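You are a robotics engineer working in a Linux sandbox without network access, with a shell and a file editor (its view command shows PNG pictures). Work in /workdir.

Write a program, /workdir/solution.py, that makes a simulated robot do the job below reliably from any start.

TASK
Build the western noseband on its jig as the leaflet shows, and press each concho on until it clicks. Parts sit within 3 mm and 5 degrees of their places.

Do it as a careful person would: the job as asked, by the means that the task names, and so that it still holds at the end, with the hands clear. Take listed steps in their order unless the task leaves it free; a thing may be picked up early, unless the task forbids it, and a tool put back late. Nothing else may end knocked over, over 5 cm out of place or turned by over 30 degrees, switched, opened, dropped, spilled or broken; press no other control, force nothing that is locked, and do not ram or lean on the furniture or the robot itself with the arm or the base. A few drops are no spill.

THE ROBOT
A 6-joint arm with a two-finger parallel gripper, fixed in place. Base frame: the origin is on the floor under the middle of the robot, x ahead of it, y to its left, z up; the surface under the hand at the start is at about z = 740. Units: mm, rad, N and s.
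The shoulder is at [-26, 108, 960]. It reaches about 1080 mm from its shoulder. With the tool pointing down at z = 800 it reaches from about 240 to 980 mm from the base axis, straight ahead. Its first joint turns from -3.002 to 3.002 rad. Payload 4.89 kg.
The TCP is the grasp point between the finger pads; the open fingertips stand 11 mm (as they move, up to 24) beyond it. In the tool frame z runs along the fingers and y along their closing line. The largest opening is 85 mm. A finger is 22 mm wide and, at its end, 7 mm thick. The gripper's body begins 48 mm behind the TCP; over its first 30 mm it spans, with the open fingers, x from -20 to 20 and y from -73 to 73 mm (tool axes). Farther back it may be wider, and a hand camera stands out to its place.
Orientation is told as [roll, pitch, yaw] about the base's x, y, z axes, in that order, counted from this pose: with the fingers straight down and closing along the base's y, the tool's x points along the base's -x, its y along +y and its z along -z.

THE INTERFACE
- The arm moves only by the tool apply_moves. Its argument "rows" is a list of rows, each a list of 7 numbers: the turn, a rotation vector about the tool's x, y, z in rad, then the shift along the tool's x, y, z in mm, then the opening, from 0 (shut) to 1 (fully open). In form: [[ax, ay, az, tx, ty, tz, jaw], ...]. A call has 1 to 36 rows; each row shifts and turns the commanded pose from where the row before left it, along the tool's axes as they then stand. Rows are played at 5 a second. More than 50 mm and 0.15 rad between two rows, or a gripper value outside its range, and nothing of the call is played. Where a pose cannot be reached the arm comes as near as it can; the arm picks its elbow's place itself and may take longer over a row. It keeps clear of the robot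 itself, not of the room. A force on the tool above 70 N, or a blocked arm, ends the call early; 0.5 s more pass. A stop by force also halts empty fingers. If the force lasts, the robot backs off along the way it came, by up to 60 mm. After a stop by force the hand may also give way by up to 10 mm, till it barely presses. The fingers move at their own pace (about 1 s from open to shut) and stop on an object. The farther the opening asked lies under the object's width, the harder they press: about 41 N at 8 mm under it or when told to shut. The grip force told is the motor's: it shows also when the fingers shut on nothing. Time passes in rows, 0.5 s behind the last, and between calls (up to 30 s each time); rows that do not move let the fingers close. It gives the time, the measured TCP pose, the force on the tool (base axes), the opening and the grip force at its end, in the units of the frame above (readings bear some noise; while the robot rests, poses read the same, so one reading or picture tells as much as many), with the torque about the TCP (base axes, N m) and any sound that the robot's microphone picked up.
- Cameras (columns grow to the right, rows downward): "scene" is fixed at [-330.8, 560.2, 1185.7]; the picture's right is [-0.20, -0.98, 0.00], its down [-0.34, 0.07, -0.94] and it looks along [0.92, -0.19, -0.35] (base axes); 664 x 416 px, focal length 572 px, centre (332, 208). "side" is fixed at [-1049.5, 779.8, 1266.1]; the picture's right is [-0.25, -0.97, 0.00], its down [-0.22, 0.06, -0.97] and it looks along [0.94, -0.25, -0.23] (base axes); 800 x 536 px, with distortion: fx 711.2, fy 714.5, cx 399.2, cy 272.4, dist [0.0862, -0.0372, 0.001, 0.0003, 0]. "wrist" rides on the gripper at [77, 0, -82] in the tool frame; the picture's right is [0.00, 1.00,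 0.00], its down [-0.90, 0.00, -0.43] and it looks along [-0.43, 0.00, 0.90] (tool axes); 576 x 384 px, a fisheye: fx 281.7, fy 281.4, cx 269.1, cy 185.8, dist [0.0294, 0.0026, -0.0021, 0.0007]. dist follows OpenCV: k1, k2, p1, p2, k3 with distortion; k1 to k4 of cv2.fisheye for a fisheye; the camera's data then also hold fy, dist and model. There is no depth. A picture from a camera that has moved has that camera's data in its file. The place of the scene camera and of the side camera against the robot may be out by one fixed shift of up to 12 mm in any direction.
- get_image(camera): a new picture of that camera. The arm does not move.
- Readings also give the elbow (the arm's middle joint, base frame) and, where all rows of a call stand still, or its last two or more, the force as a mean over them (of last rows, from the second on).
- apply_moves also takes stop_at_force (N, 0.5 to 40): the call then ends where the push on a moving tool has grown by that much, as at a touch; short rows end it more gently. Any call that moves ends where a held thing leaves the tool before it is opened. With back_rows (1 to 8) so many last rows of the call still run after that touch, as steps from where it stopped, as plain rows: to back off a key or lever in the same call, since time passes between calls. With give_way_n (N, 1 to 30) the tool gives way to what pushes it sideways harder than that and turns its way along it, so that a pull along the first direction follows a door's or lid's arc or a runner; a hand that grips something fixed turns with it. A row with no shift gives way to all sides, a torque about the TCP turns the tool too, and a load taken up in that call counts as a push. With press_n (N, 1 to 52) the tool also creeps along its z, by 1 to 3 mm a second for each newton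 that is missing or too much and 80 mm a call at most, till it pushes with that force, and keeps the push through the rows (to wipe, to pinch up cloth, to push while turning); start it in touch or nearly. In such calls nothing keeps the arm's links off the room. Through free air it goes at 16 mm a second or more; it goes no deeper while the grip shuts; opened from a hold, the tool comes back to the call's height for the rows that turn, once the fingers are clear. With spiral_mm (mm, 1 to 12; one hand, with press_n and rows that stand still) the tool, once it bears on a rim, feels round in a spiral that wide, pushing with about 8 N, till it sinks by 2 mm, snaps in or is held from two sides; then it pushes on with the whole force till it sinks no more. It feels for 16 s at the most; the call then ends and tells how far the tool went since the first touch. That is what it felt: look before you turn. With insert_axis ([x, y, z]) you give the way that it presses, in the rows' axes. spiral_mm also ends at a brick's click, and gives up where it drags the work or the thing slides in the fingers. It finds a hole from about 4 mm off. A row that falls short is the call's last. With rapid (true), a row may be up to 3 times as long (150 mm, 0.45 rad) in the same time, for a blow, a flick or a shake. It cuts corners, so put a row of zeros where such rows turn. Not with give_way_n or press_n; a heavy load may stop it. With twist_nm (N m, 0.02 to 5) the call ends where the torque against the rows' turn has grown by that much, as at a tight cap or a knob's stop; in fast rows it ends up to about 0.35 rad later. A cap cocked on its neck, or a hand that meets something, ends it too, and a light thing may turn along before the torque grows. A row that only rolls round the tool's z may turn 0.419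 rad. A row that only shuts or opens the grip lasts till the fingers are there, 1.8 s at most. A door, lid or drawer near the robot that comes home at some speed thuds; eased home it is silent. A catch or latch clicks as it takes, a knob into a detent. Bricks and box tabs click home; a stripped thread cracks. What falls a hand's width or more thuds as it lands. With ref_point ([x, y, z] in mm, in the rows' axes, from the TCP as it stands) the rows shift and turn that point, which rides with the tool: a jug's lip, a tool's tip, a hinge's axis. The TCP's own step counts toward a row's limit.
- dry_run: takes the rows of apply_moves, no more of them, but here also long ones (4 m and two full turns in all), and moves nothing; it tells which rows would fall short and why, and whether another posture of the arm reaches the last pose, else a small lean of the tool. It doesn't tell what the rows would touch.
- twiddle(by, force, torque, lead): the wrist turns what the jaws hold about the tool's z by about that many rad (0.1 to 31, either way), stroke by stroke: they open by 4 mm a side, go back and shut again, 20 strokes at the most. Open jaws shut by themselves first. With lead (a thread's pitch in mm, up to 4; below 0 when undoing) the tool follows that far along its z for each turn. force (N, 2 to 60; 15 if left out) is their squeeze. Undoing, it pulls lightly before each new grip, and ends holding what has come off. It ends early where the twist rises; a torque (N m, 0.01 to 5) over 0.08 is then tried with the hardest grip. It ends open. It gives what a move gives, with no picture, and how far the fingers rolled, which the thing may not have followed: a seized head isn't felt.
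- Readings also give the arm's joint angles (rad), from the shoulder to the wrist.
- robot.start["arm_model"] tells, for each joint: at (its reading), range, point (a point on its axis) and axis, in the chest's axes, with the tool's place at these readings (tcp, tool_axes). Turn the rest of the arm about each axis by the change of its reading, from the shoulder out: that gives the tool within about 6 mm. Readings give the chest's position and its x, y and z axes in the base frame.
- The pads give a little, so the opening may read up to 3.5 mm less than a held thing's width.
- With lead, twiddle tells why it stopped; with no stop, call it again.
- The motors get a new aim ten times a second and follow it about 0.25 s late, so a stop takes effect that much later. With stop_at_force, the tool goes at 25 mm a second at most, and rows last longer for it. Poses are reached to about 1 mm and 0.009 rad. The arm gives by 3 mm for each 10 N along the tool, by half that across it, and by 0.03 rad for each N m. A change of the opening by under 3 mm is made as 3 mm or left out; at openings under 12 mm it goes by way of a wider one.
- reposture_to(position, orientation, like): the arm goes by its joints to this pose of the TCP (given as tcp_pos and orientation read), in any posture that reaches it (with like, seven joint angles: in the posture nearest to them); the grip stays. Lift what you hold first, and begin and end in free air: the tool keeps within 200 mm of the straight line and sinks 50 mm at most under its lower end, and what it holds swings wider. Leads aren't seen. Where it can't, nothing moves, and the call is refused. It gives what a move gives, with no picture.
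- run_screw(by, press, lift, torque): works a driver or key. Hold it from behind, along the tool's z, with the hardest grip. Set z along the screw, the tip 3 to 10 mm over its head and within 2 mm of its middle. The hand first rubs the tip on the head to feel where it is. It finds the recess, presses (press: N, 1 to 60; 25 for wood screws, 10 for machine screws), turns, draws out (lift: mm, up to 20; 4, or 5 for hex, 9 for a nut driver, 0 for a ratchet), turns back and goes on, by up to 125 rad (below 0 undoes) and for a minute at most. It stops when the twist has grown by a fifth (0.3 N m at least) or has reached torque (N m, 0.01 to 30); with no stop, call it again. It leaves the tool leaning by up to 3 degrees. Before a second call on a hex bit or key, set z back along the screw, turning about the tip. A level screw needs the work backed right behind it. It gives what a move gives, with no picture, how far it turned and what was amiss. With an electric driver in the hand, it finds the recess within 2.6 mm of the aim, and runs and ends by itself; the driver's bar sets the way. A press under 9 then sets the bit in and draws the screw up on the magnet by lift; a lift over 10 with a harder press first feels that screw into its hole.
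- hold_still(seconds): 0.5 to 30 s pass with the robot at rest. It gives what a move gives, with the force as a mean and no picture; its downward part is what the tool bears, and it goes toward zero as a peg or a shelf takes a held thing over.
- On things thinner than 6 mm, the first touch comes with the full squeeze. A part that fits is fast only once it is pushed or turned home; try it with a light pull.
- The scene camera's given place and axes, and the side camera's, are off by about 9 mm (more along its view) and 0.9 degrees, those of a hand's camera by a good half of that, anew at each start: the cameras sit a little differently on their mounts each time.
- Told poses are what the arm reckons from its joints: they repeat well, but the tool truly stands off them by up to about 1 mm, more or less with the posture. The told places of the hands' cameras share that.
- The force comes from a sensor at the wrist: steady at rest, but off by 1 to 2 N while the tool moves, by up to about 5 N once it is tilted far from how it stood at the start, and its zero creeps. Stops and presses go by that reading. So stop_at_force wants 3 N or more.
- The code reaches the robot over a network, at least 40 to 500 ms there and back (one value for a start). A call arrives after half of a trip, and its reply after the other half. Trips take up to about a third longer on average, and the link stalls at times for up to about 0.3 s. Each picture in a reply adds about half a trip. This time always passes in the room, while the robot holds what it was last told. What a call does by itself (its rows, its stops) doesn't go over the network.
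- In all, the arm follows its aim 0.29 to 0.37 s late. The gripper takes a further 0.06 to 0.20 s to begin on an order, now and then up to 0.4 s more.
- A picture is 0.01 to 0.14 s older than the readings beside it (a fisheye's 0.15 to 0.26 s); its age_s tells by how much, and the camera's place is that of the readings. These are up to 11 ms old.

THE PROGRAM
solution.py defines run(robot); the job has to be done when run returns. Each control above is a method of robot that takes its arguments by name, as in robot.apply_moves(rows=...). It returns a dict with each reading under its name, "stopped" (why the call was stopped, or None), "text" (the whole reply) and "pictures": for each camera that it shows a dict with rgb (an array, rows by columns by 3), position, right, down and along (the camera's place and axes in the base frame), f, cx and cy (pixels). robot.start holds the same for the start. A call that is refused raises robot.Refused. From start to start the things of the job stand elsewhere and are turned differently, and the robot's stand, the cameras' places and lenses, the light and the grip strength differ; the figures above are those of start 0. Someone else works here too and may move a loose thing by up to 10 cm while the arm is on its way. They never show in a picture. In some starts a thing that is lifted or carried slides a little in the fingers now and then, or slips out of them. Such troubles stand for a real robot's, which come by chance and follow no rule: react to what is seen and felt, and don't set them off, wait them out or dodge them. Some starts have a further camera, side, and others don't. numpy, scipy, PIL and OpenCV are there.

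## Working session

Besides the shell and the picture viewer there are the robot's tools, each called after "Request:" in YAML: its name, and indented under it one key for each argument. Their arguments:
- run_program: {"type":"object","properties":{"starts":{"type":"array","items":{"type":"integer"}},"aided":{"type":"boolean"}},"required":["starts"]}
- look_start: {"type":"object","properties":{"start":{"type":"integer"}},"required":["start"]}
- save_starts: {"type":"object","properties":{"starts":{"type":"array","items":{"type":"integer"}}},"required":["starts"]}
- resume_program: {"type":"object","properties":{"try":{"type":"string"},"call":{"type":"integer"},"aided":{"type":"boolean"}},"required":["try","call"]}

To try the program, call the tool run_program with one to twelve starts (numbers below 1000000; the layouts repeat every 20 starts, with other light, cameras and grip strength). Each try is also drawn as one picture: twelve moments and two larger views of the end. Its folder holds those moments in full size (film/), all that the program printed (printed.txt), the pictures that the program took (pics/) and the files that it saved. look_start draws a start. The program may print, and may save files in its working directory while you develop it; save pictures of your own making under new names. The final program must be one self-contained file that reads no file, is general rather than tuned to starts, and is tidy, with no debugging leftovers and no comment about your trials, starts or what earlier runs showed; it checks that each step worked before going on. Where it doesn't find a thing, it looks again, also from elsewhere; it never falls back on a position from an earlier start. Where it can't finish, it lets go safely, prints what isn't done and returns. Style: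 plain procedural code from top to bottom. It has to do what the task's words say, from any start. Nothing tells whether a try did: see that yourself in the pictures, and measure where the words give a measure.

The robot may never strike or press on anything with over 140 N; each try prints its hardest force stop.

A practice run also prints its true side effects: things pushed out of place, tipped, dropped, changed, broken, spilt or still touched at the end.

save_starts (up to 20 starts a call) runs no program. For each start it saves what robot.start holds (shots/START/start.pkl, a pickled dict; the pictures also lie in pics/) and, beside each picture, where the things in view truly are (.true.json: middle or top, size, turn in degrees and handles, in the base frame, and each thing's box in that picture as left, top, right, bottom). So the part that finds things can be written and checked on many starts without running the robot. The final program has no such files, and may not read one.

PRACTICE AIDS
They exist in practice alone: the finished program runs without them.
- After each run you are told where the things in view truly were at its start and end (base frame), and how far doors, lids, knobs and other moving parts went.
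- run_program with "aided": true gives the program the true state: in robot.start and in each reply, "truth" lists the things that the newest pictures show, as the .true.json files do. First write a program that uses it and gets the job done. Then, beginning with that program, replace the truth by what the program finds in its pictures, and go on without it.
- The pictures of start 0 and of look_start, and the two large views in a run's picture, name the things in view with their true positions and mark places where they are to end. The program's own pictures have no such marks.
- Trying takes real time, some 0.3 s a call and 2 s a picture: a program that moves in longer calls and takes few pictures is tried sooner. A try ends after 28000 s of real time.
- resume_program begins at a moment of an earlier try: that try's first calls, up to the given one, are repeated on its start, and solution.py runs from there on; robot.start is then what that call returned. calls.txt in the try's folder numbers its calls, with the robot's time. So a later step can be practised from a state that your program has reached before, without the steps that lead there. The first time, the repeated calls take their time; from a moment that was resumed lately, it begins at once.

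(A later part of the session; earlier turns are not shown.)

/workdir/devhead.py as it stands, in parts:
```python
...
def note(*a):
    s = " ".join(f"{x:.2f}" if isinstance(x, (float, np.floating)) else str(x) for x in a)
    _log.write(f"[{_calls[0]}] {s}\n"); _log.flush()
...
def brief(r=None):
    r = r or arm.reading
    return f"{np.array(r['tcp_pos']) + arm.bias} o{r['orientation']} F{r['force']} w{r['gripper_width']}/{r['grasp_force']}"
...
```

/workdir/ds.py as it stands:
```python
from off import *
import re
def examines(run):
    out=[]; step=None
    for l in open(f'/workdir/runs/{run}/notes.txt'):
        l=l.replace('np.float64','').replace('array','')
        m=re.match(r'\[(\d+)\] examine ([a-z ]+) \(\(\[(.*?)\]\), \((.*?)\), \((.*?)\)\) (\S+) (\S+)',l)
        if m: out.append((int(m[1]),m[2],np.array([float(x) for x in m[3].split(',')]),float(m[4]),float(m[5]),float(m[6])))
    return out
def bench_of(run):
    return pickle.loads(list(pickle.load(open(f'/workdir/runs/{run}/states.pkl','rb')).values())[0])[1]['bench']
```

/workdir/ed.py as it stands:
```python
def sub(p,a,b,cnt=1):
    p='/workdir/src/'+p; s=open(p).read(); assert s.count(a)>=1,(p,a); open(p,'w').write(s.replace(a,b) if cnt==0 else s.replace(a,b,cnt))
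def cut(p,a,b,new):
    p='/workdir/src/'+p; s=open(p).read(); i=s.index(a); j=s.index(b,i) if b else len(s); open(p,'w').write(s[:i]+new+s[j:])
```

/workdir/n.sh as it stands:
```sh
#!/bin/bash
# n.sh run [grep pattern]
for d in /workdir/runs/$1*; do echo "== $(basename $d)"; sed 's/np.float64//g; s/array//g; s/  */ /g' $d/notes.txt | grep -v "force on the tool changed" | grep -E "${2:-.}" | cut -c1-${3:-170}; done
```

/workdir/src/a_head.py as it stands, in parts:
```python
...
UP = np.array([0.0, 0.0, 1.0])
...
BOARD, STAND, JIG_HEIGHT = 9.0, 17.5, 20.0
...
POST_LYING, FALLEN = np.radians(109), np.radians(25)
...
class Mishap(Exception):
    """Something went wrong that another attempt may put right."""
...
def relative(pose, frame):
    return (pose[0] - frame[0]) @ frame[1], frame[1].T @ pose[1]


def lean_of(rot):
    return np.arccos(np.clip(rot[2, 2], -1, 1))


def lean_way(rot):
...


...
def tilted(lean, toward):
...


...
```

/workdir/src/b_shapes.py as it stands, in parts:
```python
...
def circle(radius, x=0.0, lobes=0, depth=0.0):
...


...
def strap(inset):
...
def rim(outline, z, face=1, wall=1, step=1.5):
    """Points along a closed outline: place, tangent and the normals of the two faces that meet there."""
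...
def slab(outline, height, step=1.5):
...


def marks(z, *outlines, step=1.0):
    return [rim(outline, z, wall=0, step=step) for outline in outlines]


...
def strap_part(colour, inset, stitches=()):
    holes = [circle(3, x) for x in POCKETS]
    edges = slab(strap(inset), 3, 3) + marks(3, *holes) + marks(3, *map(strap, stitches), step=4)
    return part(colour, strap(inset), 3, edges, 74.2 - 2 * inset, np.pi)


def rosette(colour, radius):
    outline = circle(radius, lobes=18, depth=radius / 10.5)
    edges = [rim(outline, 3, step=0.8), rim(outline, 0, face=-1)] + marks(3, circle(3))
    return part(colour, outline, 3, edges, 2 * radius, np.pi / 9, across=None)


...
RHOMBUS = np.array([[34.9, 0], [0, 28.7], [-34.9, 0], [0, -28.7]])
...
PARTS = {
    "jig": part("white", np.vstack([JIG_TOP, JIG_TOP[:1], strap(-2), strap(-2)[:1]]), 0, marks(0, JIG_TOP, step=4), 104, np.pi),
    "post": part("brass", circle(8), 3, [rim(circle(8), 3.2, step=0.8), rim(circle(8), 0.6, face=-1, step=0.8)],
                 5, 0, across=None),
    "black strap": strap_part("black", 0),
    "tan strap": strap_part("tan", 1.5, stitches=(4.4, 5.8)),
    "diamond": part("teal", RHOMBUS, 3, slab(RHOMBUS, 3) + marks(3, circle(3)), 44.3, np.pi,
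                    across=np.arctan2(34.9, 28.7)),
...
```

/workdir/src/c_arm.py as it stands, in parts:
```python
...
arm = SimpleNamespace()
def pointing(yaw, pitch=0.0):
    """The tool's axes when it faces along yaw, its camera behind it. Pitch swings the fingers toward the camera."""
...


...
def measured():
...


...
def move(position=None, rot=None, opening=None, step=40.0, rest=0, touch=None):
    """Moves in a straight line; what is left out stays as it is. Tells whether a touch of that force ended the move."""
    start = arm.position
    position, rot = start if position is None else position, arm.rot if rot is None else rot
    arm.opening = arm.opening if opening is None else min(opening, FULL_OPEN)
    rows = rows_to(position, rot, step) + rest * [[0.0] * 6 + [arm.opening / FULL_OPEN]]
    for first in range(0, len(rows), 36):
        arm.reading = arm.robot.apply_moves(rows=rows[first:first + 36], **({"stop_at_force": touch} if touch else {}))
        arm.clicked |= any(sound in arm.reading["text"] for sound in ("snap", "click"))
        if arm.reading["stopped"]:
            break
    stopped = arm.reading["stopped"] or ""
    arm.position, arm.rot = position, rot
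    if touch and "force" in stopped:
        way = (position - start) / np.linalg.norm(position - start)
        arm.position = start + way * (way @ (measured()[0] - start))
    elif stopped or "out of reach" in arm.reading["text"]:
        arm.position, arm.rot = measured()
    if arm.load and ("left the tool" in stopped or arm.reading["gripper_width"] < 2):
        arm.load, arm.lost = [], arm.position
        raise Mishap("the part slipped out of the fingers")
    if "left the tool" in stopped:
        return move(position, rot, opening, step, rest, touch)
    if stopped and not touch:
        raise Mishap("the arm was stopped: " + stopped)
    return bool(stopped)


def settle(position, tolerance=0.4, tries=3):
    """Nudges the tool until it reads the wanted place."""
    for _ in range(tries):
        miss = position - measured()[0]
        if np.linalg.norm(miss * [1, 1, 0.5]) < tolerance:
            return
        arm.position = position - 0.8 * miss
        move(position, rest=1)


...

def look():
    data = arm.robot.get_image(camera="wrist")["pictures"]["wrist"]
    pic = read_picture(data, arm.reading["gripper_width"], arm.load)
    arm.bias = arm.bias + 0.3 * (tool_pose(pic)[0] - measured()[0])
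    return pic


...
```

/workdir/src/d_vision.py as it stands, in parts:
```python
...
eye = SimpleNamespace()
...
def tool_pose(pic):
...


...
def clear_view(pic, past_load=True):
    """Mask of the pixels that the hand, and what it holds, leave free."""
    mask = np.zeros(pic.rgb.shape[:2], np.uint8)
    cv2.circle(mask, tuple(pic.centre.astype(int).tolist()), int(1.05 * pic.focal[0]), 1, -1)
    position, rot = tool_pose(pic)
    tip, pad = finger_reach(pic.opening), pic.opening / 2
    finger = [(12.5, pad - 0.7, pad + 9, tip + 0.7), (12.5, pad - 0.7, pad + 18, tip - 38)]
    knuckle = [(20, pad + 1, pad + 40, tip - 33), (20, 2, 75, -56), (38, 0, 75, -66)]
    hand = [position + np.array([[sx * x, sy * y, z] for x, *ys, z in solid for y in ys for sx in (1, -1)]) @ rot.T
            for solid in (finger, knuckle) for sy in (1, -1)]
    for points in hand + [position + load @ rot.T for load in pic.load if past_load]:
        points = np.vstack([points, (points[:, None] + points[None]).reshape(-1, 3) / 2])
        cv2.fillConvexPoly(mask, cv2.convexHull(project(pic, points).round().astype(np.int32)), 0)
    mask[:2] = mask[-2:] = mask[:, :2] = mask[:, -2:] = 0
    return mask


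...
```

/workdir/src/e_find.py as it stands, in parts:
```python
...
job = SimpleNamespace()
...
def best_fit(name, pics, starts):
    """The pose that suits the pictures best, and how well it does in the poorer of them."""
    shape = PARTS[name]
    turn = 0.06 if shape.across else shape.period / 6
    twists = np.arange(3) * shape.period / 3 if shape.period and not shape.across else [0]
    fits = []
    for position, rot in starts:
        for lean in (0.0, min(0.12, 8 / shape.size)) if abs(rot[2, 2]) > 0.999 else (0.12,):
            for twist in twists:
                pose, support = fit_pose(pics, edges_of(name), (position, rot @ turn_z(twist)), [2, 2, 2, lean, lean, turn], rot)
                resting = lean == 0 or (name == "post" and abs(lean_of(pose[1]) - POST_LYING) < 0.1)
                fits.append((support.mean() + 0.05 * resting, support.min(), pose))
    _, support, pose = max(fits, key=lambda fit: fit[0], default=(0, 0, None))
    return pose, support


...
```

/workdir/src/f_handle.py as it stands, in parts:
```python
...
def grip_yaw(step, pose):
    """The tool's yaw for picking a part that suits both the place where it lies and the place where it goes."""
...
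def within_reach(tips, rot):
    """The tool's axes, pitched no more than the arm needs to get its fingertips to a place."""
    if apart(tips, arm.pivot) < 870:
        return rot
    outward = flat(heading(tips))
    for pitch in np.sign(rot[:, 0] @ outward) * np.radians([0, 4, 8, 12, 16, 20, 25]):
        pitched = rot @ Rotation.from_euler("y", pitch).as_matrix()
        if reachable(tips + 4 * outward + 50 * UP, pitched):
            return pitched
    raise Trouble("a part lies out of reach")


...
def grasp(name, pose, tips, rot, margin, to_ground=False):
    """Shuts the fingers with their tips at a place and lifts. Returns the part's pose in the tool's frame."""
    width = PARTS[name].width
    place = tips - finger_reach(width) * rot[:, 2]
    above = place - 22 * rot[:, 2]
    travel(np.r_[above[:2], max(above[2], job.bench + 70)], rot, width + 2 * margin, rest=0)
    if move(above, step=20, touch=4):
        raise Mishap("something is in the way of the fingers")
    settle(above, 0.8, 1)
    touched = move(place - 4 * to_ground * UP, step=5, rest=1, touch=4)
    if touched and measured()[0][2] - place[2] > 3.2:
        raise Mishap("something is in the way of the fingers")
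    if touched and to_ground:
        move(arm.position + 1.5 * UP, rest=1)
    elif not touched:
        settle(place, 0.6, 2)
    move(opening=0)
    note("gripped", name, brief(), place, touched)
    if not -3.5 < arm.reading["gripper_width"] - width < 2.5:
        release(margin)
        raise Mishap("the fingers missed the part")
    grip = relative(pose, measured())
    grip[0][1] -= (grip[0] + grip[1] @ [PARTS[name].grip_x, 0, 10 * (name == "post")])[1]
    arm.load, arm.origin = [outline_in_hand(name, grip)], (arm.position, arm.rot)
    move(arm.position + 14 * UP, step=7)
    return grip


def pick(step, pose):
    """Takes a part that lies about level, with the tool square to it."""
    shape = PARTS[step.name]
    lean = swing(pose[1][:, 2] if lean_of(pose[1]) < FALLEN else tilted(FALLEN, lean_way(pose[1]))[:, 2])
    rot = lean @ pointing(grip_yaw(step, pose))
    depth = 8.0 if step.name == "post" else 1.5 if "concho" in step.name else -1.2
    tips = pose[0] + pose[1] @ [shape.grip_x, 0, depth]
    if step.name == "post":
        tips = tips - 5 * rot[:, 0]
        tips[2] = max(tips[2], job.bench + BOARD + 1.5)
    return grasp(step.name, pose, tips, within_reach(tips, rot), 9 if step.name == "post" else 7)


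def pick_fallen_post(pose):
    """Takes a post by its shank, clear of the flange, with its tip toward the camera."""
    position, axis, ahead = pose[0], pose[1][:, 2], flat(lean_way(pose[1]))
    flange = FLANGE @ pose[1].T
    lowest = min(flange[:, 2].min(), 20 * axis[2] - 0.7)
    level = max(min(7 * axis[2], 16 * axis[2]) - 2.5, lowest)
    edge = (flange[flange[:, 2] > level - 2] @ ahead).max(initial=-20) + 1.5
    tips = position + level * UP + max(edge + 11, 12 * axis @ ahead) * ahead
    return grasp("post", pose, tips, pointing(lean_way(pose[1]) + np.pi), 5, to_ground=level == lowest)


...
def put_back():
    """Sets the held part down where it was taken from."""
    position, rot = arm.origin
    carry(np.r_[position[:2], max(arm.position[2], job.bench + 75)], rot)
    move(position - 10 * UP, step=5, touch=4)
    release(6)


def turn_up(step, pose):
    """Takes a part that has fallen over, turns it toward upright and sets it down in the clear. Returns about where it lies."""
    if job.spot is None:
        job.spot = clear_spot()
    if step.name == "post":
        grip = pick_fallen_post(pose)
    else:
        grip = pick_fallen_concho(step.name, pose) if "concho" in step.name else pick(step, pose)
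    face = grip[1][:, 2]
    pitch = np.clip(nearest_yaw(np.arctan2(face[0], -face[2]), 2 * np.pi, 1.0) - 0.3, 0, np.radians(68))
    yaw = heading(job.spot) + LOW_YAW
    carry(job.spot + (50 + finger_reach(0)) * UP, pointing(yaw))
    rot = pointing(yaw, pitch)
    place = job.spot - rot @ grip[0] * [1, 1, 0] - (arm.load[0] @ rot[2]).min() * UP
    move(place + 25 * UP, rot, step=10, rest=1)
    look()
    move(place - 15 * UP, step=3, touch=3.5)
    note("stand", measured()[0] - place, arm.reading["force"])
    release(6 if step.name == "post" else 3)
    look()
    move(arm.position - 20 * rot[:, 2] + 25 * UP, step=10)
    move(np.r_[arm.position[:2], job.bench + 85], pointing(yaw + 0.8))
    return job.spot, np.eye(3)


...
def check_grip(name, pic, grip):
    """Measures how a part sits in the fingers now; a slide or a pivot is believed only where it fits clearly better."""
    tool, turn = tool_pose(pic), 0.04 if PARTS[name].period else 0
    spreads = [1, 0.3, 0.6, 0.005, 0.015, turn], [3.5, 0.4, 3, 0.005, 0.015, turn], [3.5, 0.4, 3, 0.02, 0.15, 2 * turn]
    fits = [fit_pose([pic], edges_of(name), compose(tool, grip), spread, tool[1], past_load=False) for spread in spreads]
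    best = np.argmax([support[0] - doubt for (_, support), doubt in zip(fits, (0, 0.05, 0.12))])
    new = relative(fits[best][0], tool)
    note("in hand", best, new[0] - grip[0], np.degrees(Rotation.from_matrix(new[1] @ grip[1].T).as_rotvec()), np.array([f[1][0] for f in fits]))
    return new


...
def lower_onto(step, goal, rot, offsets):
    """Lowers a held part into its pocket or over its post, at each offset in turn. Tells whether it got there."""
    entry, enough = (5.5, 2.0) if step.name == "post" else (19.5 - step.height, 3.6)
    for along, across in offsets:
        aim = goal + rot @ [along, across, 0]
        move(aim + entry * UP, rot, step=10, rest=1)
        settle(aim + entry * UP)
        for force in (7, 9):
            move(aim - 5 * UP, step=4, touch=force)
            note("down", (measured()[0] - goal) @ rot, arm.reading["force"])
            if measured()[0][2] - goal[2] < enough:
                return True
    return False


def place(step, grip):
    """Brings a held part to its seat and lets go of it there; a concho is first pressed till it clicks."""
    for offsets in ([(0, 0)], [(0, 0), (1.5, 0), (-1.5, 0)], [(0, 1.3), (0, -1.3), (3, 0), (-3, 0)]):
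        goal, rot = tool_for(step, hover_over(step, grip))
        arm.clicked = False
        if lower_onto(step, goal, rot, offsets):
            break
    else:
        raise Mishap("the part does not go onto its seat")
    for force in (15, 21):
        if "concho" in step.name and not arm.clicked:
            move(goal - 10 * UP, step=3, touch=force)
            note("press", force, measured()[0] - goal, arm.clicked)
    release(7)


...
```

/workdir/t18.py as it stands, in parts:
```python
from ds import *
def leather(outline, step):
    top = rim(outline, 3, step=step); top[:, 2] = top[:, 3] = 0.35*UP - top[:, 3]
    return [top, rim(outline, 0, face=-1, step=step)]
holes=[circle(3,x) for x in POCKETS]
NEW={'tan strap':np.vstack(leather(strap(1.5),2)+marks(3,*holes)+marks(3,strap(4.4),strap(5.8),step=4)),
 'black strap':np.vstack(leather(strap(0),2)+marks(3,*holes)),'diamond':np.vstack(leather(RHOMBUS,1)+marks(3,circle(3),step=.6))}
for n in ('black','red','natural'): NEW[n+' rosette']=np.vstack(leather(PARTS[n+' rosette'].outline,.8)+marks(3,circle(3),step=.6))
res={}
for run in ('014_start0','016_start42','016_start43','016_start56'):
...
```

View /workdir/v/a.png

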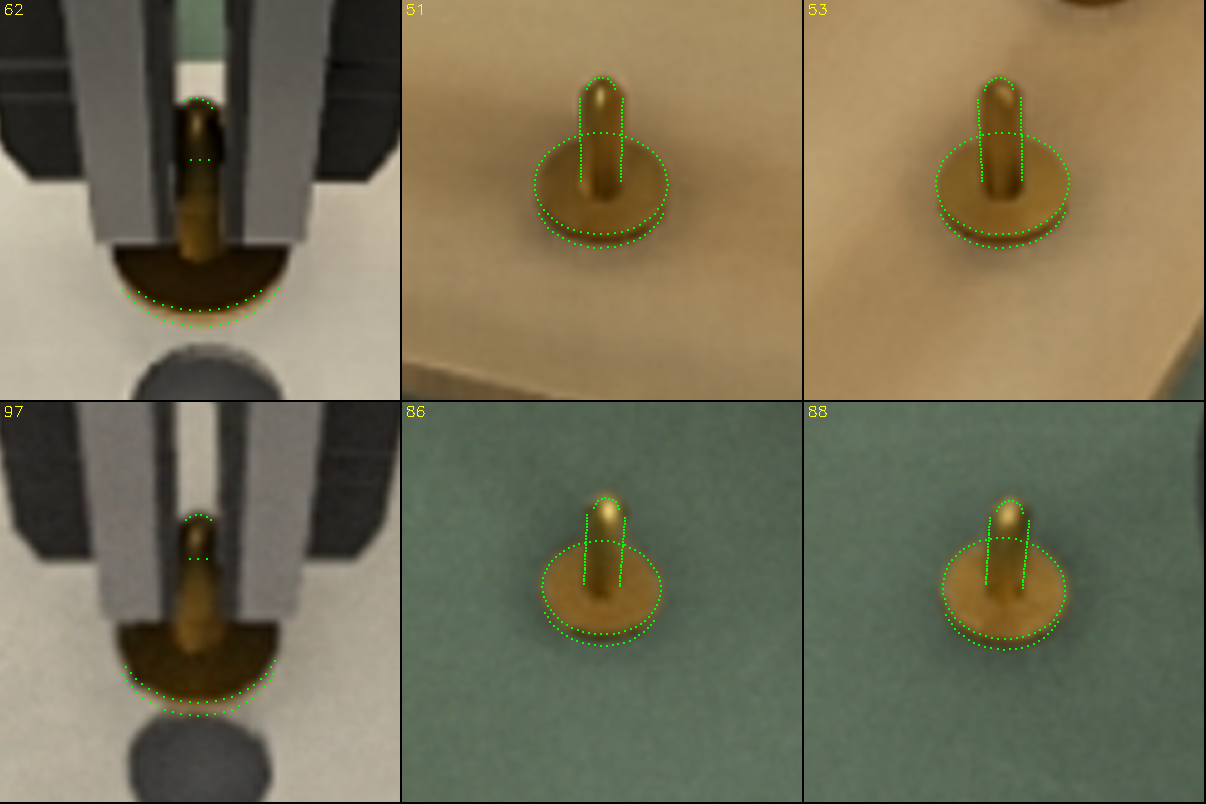

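```bash
cd /workdir
python3 - <<'E'
from ed import *
p='b_shapes.py'
sub(p,'''def marks(''','''def leather(outline, step):
    """Only the silhouette of a piece of leather shows, as its top and its cut edge have one colour."""
    top, bottom = slab(outline, 3, step)
    top[:, 2] = top[:, 3] = 0.35 * UP - top[:, 3]
    return [top, bottom]


def marks(''')
sub(p,'edges = slab(strap(inset), 3, 3) +','edges = leather(strap(inset), 2) +')
sub(p,'''    edges = [rim(outline, 3, step=0.8), rim(outline, 0, face=-1)] + marks(3, circle(3))
''','''    edges = leather(outline, 0.8) + marks(3, circle(3), step=0.6)
''')
sub(p,'slab(RHOMBUS, 3) + marks(3, circle(3))','leather(RHOMBUS, 1) + marks(3, circle(3), step=0.6)')
sub('e_find.py','0.05 * resting','0.08 * resting')
p='c_arm.py'
sub(p,'''    elif stopped or "out of reach" in arm.reading["text"]:''','''    elif stopped:''')
sub(p,'''def settle(''','''def feel_down(position, step, force, slack):
    """Sinks toward a place until something is felt. A touch more than slack above it is tried again, a little harder.

    Returns how far above the place the tool stays, or None if it felt nothing.
    """
    for push in (force, force + 2):
        if not move(position, step=step, rest=1, touch=push):
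            return None
        short = measured()[0][2] - position[2]
        note("felt", short, arm.reading["force"])
        if short < slack:
            break
    return short


def settle(''')
sub(p,'''    arm.bias = arm.bias + 0.3 * (tool_pose(pic)[0] - measured()[0])
''','''    position, rot = tool_pose(pic)
    arm.bias = arm.bias + 0.3 * (position - measured()[0])
    if np.linalg.norm(position - arm.position) > 2.5 or Rotation.from_matrix(rot.T @ arm.rot).magnitude() > 0.01:
        note("resync", position - arm.position, Rotation.from_matrix(rot.T @ arm.rot).magnitude())
        arm.position, arm.rot = position, rot
''')
sub(p,'def look():\n','def look():\n    """A picture from the hand camera. Its pose also shows whether the arm fell short of where it was sent."""\n')
p='f_handle.py'
sub(p,'[0, 4, 8, 12, 16, 20, 25]','[0, 4, 8, 12, 16, 20, 25, 30, 35]')
cut(p,'''    if move(above, step=20, touch=4):''','''    move(opening=0)''','''    if feel_down(above, 20, 4, 0) is not None:
        raise Mishap("something is in the way of the fingers")
    settle(above, 0.8, 1)
    beyond = 4 * to_ground
    short = feel_down(place - beyond * UP, 5, 4, beyond + 3.5)
    if short is None:
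        settle(place, 0.6, 2)
    elif short > beyond + 3.5:
        raise Mishap("something is in the way of the fingers")
    elif to_ground:
        move(arm.position + 1.5 * UP, rest=1)
''')
sub(p,'brief(), place, touched)','brief(), place, short)')
cut(p,'def pick(','def pick_fallen_post','''def ground_under(position):
    """The height of the jig's top, a board or the bench, whichever a part at that place can be above."""
    along, across, _ = relative((position, np.eye(3)), job.jig)[0]
    levels = (0, BOARD, JIG_HEIGHT) if abs(along) < 146 and abs(across) < 53 else (0, BOARD)
    return job.bench + max((level for level in levels if job.bench + level < position[2] + 2.5), default=0)


def pick(step, pose):
    """Takes a part that lies about level, with the tool square to it."""
    shape = PARTS[step.name]
    rot = tilted(min(lean_of(pose[1]), FALLEN), lean_way(pose[1])) @ pointing(grip_yaw(step, pose))
    rot = within_reach(pose[0], rot)
    if step.name == "post":
        tips = pose[0] + 8 * pose[1][:, 2] - 5 * rot[:, 0]
        tips[2] = max(tips[2], job.bench + BOARD + 1.5)
        return grasp(step.name, pose, tips, rot, 9)
    tips = pose[0] + pose[1] @ [shape.grip_x, 0, 1.5 if "concho" in step.name else -2.3]
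    tips[2] = max(tips[2], ground_under(pose[0]) - 1 + abs(rot[2, :2]) @ [6, shape.width / 2 + 3])
    return grasp(step.name, pose, tips, rot, 7)


''')
sub(p,'''    move(position - 10 * UP, step=5, touch=4)
''','''    feel_down(position - 10 * UP, 5, 4, 14)
''')
sub(p,'''    move(place - 15 * UP, step=3, touch=3.5)
''','''    feel_down(place - 15 * UP, 3, 4, 18)
''')
sub(p,'(0, 0.05, 0.12)','(0, 0.12, 0.2)')
cut(p,'''    entry, enough =''','def place(','''    entry = 5.5 if step.name == "post" else 19.5 - step.height
    enough = 2.0 if step.name == "post" else max(3.6, 14 - step.height)
    for along, across in offsets:
        aim = goal + rot @ [along, across, 0]
        move(aim + entry * UP, rot, step=10, rest=1)
        settle(aim + entry * UP)
        short = feel_down(aim - 5 * UP, 4, 7, 5 + min(enough, 4.5))
        note("down", (measured()[0] - goal) @ rot)
        if short is None or short < 5 + enough:
            return True
    return False


''')
E
./build.sh xfull.py
```

```text
built
```

Request:
run_program:
  starts: [43,47,50,44]

```text
start 43: the program ran to its end; ended at 921 s after 565 calls; force stops 0; side effects: none; picture: runs/017_start43/film.png
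truly, at the start (base frame, mm): noseband jig middle [668.0, 351.0, 750.0], turned -115.0 degrees; rivet post middle [322.0, 500.0, 750.0], turned -70.0 degrees; rivet post middle [367.0, 443.0, 745.0], turned -72.0 degrees; rivet post middle [272.0, 605.0, 759.0], turned -113.0 degrees; rivet post middle [470.0, 468.0, 759.0], turned 143.0 degrees; rivet post middle [412.0, 496.0, 759.0], turned -80.0 degrees; black backing strap middle [518.0, 695.0, 760.0], turned -45.0 degrees; tan stitched strap middle [950.0, 264.0, 760.0], turned -45.0 degrees; turquoise diamond middle [889.0, 203.0, 759.0], turned -45.0 degrees; black rosette middle [392.0, 699.0, 759.0], turned -45.0 degrees; black rosette middle [820.0, 272.0, 759.0], turned -45.0 degrees; red rosette middle [458.0, 634.0, 759.0], turned -45.0 degrees; red rosette middle [958.0, 134.0, 759.0], turned -45.0 degrees; natural rosette middle [523.0, 569.0, 759.0], turned -45.0 degrees; dee clip middle [366.0, 616.0, 761.0], turned -45.0 degrees; dee clip middle [443.0, 538.0, 761.0], turned -45.0 degrees
truly, at the end (base frame, mm): noseband jig middle [668.0, 351.0, 750.0], turned -115.0 degrees; rivet post middle [694.0, 405.0, 767.0], turned -99.0 degrees; rivet post middle [643.0, 296.0, 767.0], turned -106.0 degrees; rivet post middle [715.0, 452.0, 767.0], turned -148.0 degrees; rivet post middle [621.0, 250.0, 767.0], turned 120.0 degrees; rivet post middle [668.0, 350.0, 767.0], turned -104.0 degrees; black backing strap middle [668.0, 351.0, 762.0], turned -115.0 degrees; tan stitched strap middle [668.0, 351.0, 765.0], turned -115.0 degrees; turquoise diamond middle [668.0, 351.0, 768.0], turned -115.0 degrees; black rosette middle [643.0, 296.0, 768.0], turned -55.0 degrees; black rosette middle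 [694.0, 405.0, 768.0], turned -16.0 degrees; red rosette middle [693.0, 405.0, 771.0], turned -34.0 degrees; red rosette middle [643.0, 297.0, 771.0], turned 7.0 degrees; natural rosette middle [668.0, 350.0, 771.0], turned -16.0 degrees; dee clip middle [615.0, 235.0, 770.0], turned -115.0 degrees; dee clip middle [721.0, 466.0, 770.0], turned 66.0 degrees
The noseband is complete.

start 47: the program ran to its end; ended at 1008 s after 587 calls; force stops 0; side effects: none; picture: runs/017_start47/film.png
truly, at the start (base frame, mm): noseband jig middle [675.0, 421.0, 750.0], turned -45.0 degrees; rivet post middle [376.0, 433.0, 745.0], turned -46.0 degrees; rivet post middle [288.0, 535.0, 750.0], turned 57.0 degrees; rivet post middle [451.0, 458.0, 759.0], turned 45.0 degrees; rivet post middle [236.0, 578.0, 745.0], turned 78.0 degrees; rivet post middle [320.0, 561.0, 759.0], turned -176.0 degrees; black backing strap middle [518.0, 695.0, 760.0], turned -45.0 degrees; tan stitched strap middle [950.0, 264.0, 760.0], turned -45.0 degrees; turquoise diamond middle [889.0, 203.0, 759.0], turned -45.0 degrees; black rosette middle [392.0, 699.0, 759.0], turned -45.0 degrees; black rosette middle [820.0, 272.0, 759.0], turned -45.0 degrees; red rosette middle [458.0, 634.0, 759.0], turned -45.0 degrees; red rosette middle [958.0, 134.0, 759.0], turned -45.0 degrees; natural rosette middle [523.0, 569.0, 759.0], turned -45.0 degrees; dee clip middle [366.0, 616.0, 761.0], turned -45.0 degrees; dee clip middle [443.0, 538.0, 761.0], turned -45.0 degrees
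truly, at the end (base frame, mm): noseband jig middle [675.0, 421.0, 750.0], turned -45.0 degrees; rivet post middle [718.0, 379.0, 767.0], turned -173.0 degrees; rivet post middle [633.0, 463.0, 767.0], turned 29.0 degrees; rivet post middle [755.0, 342.0, 767.0], turned 21.0 degrees; rivet post middle [597.0, 500.0, 767.0], turned 102.0 degrees; rivet post middle [676.0, 421.0, 767.0], turned 153.0 degrees; black backing strap middle [676.0, 421.0, 762.0], turned -45.0 degrees; tan stitched strap middle [676.0, 421.0, 765.0], turned -45.0 degrees; turquoise diamond middle [676.0, 421.0, 768.0], turned 136.0 degrees; black rosette middle [718.0, 379.0, 768.0], turned -143.0 degrees; black rosette middle [634.0, 463.0, 768.0], turned -126.0 degrees; red rosette middle [718.0, 379.0, 771.0], turned -143.0 degrees; red rosette middle [633.0, 463.0, 771.0], turned -84.0 degrees; natural rosette middle [676.0, 421.0, 771.0], turned -126.0 degrees; dee clip middle [765.0, 331.0, 770.0], turned -47.0 degrees; dee clip middle [587.0, 511.0, 770.0], turned 135.0 degrees
diamond: the part slipped out of the fingers
The noseband is complete.

start 50: the program ran to its end; ended at 1127 s after 692 calls; force stops 0; side effects: none; picture: runs/017_start50/film.png
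truly, at the start (base frame, mm): noseband jig middle [607.0, 366.0, 750.0], turned -132.0 degrees; rivet post middle [270.0, 569.0, 759.0], turned -167.0 degrees; rivet post middle [348.0, 406.0, 752.0], turned 164.0 degrees; rivet post middle [361.0, 530.0, 759.0], turned 13.0 degrees; rivet post middle [411.0, 446.0, 759.0], turned 61.0 degrees; rivet post middle [316.0, 438.0, 750.0], turned 85.0 degrees; black backing strap middle [483.0, 660.0, 760.0], turned -45.0 degrees; tan stitched strap middle [883.0, 239.0, 760.0], turned -43.0 degrees; turquoise diamond middle [824.0, 176.0, 759.0], turned -43.0 degrees; black rosette middle [357.0, 664.0, 759.0], turned -45.0 degrees; black rosette middle [753.0, 243.0, 759.0], turned -43.0 degrees; red rosette middle [422.0, 599.0, 759.0], turned -45.0 degrees; red rosette middle [896.0, 109.0, 759.0], turned -43.0 degrees; natural rosette middle [487.0, 534.0, 759.0], turned -45.0 degrees; dee clip middle [330.0, 580.0, 761.0], turned -45.0 degrees; dee clip middle [408.0, 503.0, 761.0], turned -45.0 degrees
truly, at the end (base frame, mm): noseband jig middle [607.0, 366.0, 750.0], turned -132.0 degrees; rivet post middle [683.0, 448.0, 767.0], turned 159.0 degrees; rivet post middle [568.0, 321.0, 767.0], turned 54.0 degrees; rivet post middle [648.0, 410.0, 767.0], turned -6.0 degrees; rivet post middle [533.0, 283.0, 767.0], turned 40.0 degrees; rivet post middle [608.0, 366.0, 767.0], turned 59.0 degrees; black backing strap middle [608.0, 365.0, 762.0], turned -132.0 degrees; tan stitched strap middle [609.0, 366.0, 765.0], turned -132.0 degrees; turquoise diamond middle [609.0, 366.0, 768.0], turned -132.0 degrees; black rosette middle [568.0, 322.0, 768.0], turned -51.0 degrees; black rosette middle [648.0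, 410.0, 768.0], turned -10.0 degrees; red rosette middle [649.0, 410.0, 771.0], turned -31.0 degrees; red rosette middle [568.0, 321.0, 771.0], turned 6.0 degrees; natural rosette middle [608.0, 366.0, 771.0], turned -33.0 degrees; dee clip middle [522.0, 272.0, 770.0], turned -134.0 degrees; dee clip middle [693.0, 460.0, 770.0], turned 50.0 degrees
post: the part does not go onto its seat
The noseband is complete.

start 44: the program ran to its end; ended at 1348 s after 663 calls; force stops 0; side effects: none; picture: runs/017_start44/film.png
truly, at the start (base frame, mm): noseband jig middle [596.0, 383.0, 750.0], turned 51.0 degrees; rivet post middle [154.0, 589.0, 745.0], turned 78.0 degrees; rivet post middle [361.0, 515.0, 759.0], turned 33.0 degrees; rivet post middle [248.0, 498.0, 745.0], turned 77.0 degrees; rivet post middle [211.0, 672.0, 759.0], turned -140.0 degrees; rivet post middle [279.0, 593.0, 759.0], turned -164.0 degrees; black backing strap middle [412.0, 730.0, 760.0], turned -45.0 degrees; tan stitched strap middle [840.0, 274.0, 760.0], turned -45.0 degrees; turquoise diamond middle [779.0, 214.0, 759.0], turned -45.0 degrees; black rosette middle [286.0, 735.0, 759.0], turned -45.0 degrees; black rosette middle [710.0, 283.0, 759.0], turned -45.0 degrees; red rosette middle [351.0, 670.0, 759.0], turned -45.0 degrees; red rosette middle [849.0, 144.0, 759.0], turned -45.0 degrees; natural rosette middle [416.0, 605.0, 759.0], turned -45.0 degrees; dee clip middle [260.0, 651.0, 761.0], turned -45.0 degrees; dee clip middle [337.0, 573.0, 761.0], turned -45.0 degrees
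truly, at the end (base frame, mm): noseband jig middle [596.0, 383.0, 750.0], turned 51.0 degrees; rivet post middle [526.0, 295.0, 767.0], turned 95.0 degrees; rivet post middle [667.0, 470.0, 767.0], turned 12.0 degrees; rivet post middle [634.0, 430.0, 767.0], turned -57.0 degrees; rivet post middle [559.0, 336.0, 767.0], turned 172.0 degrees; rivet post middle [596.0, 383.0, 767.0], turned 163.0 degrees; black backing strap middle [596.0, 383.0, 762.0], turned -129.0 degrees; tan stitched strap middle [596.0, 383.0, 765.0], turned -129.0 degrees; turquoise diamond middle [596.0, 383.0, 768.0], turned -129.0 degrees; black rosette middle [559.0, 335.0, 768.0], turned -67.0 degrees; black rosette middle [634.0, 429.0, 768.0], turned -31.0 degrees; red rosette middle [559.0, 335.0, 771.0], turned -67.0 degrees; red rosette middle [634.0, 429.0, 771.0], turned -7.0 degrees; natural rosette middle [596.0, 383.0, 771.0], turned -48.0 degrees; dee clip middle [676.0, 482.0, 770.0], turned 51.0 degrees; dee clip middle [517.0, 283.0, 770.0], turned -129.0 degrees
The noseband is complete.
```

```bash
cd /workdir; ./n.sh 017 'MISHAP|stand|clear|!|in hand [12]|jig again|press home|resync'
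```

```text
== 017_start43
[114] clear spot [564.57 383.37 745.03] 56.07 False
[126] stand [0.41 0.77 6.56] [0.5, 0.7, 0.9]
[192] resync [-0.92 1.62 -0.62] 0.01
[265] resync [0.77 0.1 1.08] 0.01
[274] resync [ 0.21 0.74 -0.73] 0.01
[311] resync [3.07 1.22 0.03] 0.01
[348] resync [ 0.57 2.37 -0.98] 0.01
[394] resync [ 0.02 -0.63 -0.37] 0.01
[465] resync [ 0.27 -0.14 -0.02] 0.01
== 017_start44
[44] clear spot [487.18 426.29 745.47] 58.27 False
[57] stand [-0.06 0.23 5.29] [-0.6, 0.9, 2.8]
[83] resync [ 0.52 -0.48 -0.31] 0.01
[87] resync [ 1.31 1.45 -1.61] 0.01
[95] resync [0.8 0.99 2.84] 0.01
[108] resync [-1.37 -1.9 -2.32] 0.01
[143] clear spot [487.18 426.29 745.47] 58.27 False
[155] stand [ 0.38 0.99 18.62] [0.0, 2.7, 3.2]
[175] stand [ 0.37 -0.11 19.72] [0.4, 0.5, 2.5]
[194] stand [-0.24 0.58 20.26] [-0.9, 0.9, 4.1]
[212] resync [0.08 0.8 0.39] 0.01
[214] stand [ 0.41 0.74 19.95] [-0.5, 1.2, 3.3]
[265] resync [-0.38 -0.42 -0.26] 0.01
[285] resync [-2.55 -0.04 0.7 ] 0.00
[347] resync [-2.54 -2.42 -0.99] 0.01
[370] resync [0.83 1.12 0.19] 0.01
[372] resync [ 0.64 -0.62 0.26] 0.01
[566] press home 20 [ 0.29 0.18 -10.57] True
[600] press home 20 [ 0.71 0.36 -10.18] True
[605] resync [-0.77 0.05 -1.47] 0.01
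[630] resync [-0.91 -0.61 2.32] 0.01
[655] press home 20 [ 0.83 0.2 -10.14] True
== 017_start47
[44] clear spot [558.84 303.8 744.78] 65.23 False
[54] stand [-0.2 0.39 -5.32] [1.8, 0.7, 0.0]
[85] resync [-0.39 -0.39 2.11] 0.01
[131] resync [ 0.23 -2.45 0.68] 0.01
[141] clear spot [554.84 303.8 744.78] 64.79 False
[151] stand [ 0.54 0.41 -5.59] [2.2, 1.5, -0.2]
[180] resync [0.94 2.42 0.6 ] 0.01
[235] resync [ 2.37 2.24 -1.31] 0.01
[258] resync [-0.85 0.44 -0.22] 0.01
[270] ! [712.77 380.39 807.22] o[0.005, 0.002, -0.899] F[0.9, -0.1, 0.5] w19.2/1.5 ['stopped in row 21: the held thing left the tool; the commanded pose is now the measur
[270] MISHAP the part slipped out of the fingers
[352] resync [-0.87 0.16 -2.21] 0.01
[393] resync [ 0.58 -0.33 -0.26] 0.01
[397] resync [-1.25 -1.67 -1.19] 0.01
[414] resync [ 0.36 0.12 -0.72] 0.01
[456] resync [-1.45 -0.65 2.08] 0.01
[490] resync [-0.42 -0.04 -0.56] 0.01
[540] resync [ 2.57 0.64 -0.7 ] 0.00
== 017_start50
[140] resync [-1.15 -2.52 0.45] 0.01
[140] clear spot [332.41 509.94 745.17] 50.40 True
[151] stand [ 0.23 0.15 -2.44] [-0.2, 1.3, 1.9]
[233] MISHAP the part does not go onto its seat
[251] resync [0.05 0.79 1.44] 0.01
[276] resync [-0.23 0.13 0.17] 0.01
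[421] resync [ 0.13 -0.92 0.39] 0.01
[453] resync [-0.04 0.06 -0.14] 0.01
[463] resync [-1.45 -0.81 2.58] 0.01
[473] resync [ 1.04 2.83 -0.65] 0.01
[550] resync [-1.32 -2.2 -0.39] 0.01
[600] resync [ 0.73 0.78 -1.82] 0.01
```

```bash
cd /workdir && ls && wc -l src/* && cat build.sh && cat xfull.py && cat devhead.py && cat ed.py n.sh
```

```text
__pycache__
build.sh
cal0.pkl
cal1.py
cam.py
dev.py
devhead.py
ds.py
ed.py
lib0.py
lib1.py
mont.py
n.sh
off.py
pics
runs
shots
show.py
solution.py
src
src_v1
start0
stats.py
t1.py
t10.py
t11.py
t12.py
t13.py
t14.py
t15.py
t16.py
t17.py
t18.py
t19.py
t2.py
t3.py
t4.py
t5.py
t6.py
t7.py
t8.py
t9.py
truth.py
v
x1.py
x2.py
x3.py
x4.py
xfull.py
xposts.py
  101 src/a_head.py
  132 src/b_shapes.py
  115 src/c_arm.py
  276 src/d_vision.py
  264 src/e_find.py
  236 src/f_handle.py
   84 src/g_job.py
 1208 total
#!/bin/bash
# usage: build.sh [experiment file]
cd /workdir
cat src/*.py devhead.py $1 > solution.py && python3 -m py_compile solution.py && echo built
_run = run
def run(robot):
    try:
        _run(Spy(robot))
        look_at(job.jig[0], nearest_yaw(yaw_of(job.jig[1]) + np.pi / 2, np.pi, heading(job.jig[0])), 110, 85)
    finally: dump()

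# ======== dev only
import pickle, time
np.set_printoptions(linewidth=250, suppress=True, precision=2)
_log = open("notes.txt", "w"); _pics = []; _calls = [0]
def note(*a):
    s = " ".join(f"{x:.2f}" if isinstance(x, (float, np.floating)) else str(x) for x in a)
    _log.write(f"[{_calls[0]}] {s}\n"); _log.flush()
_STD = ('t','tcp_pos','orientation','force','wrist_torque','gripper_width','grasp_force','joint angles','elbow','chest position','chest axes',"joints allow a turn about the tool's z of",'mean force')
def brief(r=None):
    r = r or arm.reading
    return f"{np.array(r['tcp_pos']) + arm.bias} o{r['orientation']} F{r['force']} w{r['gripper_width']}/{r['grasp_force']}"
class Spy:
    def __init__(self, robot): self._r = robot; self.start = robot.start; self.Refused = robot.Refused
    def __getattr__(self, name):
        def f(**kw):
            r = getattr(self._r, name)(**kw); _calls[0] += 1
            if name == "get_image":
                c = dict(r["pictures"][kw["camera"]]); c["rgb"] = cv2.imencode(".png", c["rgb"])[1]
                _pics.append((_calls[0], c, {k: v for k, v in arm.reading.items() if k != "pictures"}))
            elif name != "dry_run":
                ex = [l for l in r["text"].split("\n") if l.split(":")[0] not in _STD]
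                if ex: note("   !", brief(r), [e[:170] for e in ex])
            return r
        return f
def dump():
    pickle.dump((_pics, vars(eye)), open("log.pkl", "wb"))
    pickle.dump(_states, open("states.pkl", "wb"))
_states = {}
def mark():
    _states[_calls[0]] = pickle.dumps((vars(eye), {k: (len(v) if k == "done" else v) for k, v in vars(job).items() if k not in ("pics", "step")}, {k: v for k, v in vars(arm).items() if k not in ("robot", "reading")}))
def restore(robot, run, call):
    wake(robot); _calls[0] = call
    e, j, a = pickle.loads(pickle.load(open(f"/workdir/runs/{run}/states.pkl", "rb"))[call])
    vars(eye).update(e); vars(job).update(j); vars(arm).update(a); job.done = STEPS[:job.done]

def sub(p,a,b,cnt=1):
    p='/workdir/src/'+p; s=open(p).read(); assert s.count(a)>=1,(p,a); open(p,'w').write(s.replace(a,b) if cnt==0 else s.replace(a,b,cnt))
def cut(p,a,b,new):
    p='/workdir/src/'+p; s=open(p).read(); i=s.index(a); j=s.index(b,i) if b else len(s); open(p,'w').write(s[:i]+new+s[j:])
#!/bin/bash
# n.sh run [grep pattern]
for d in /workdir/runs/$1*; do echo "== $(basename $d)"; sed 's/np.float64//g; s/array//g; s/  */ /g' $d/notes.txt | grep -v "force on the tool changed" | grep -E "${2:-.}" | cut -c1-${3:-170}; done
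```

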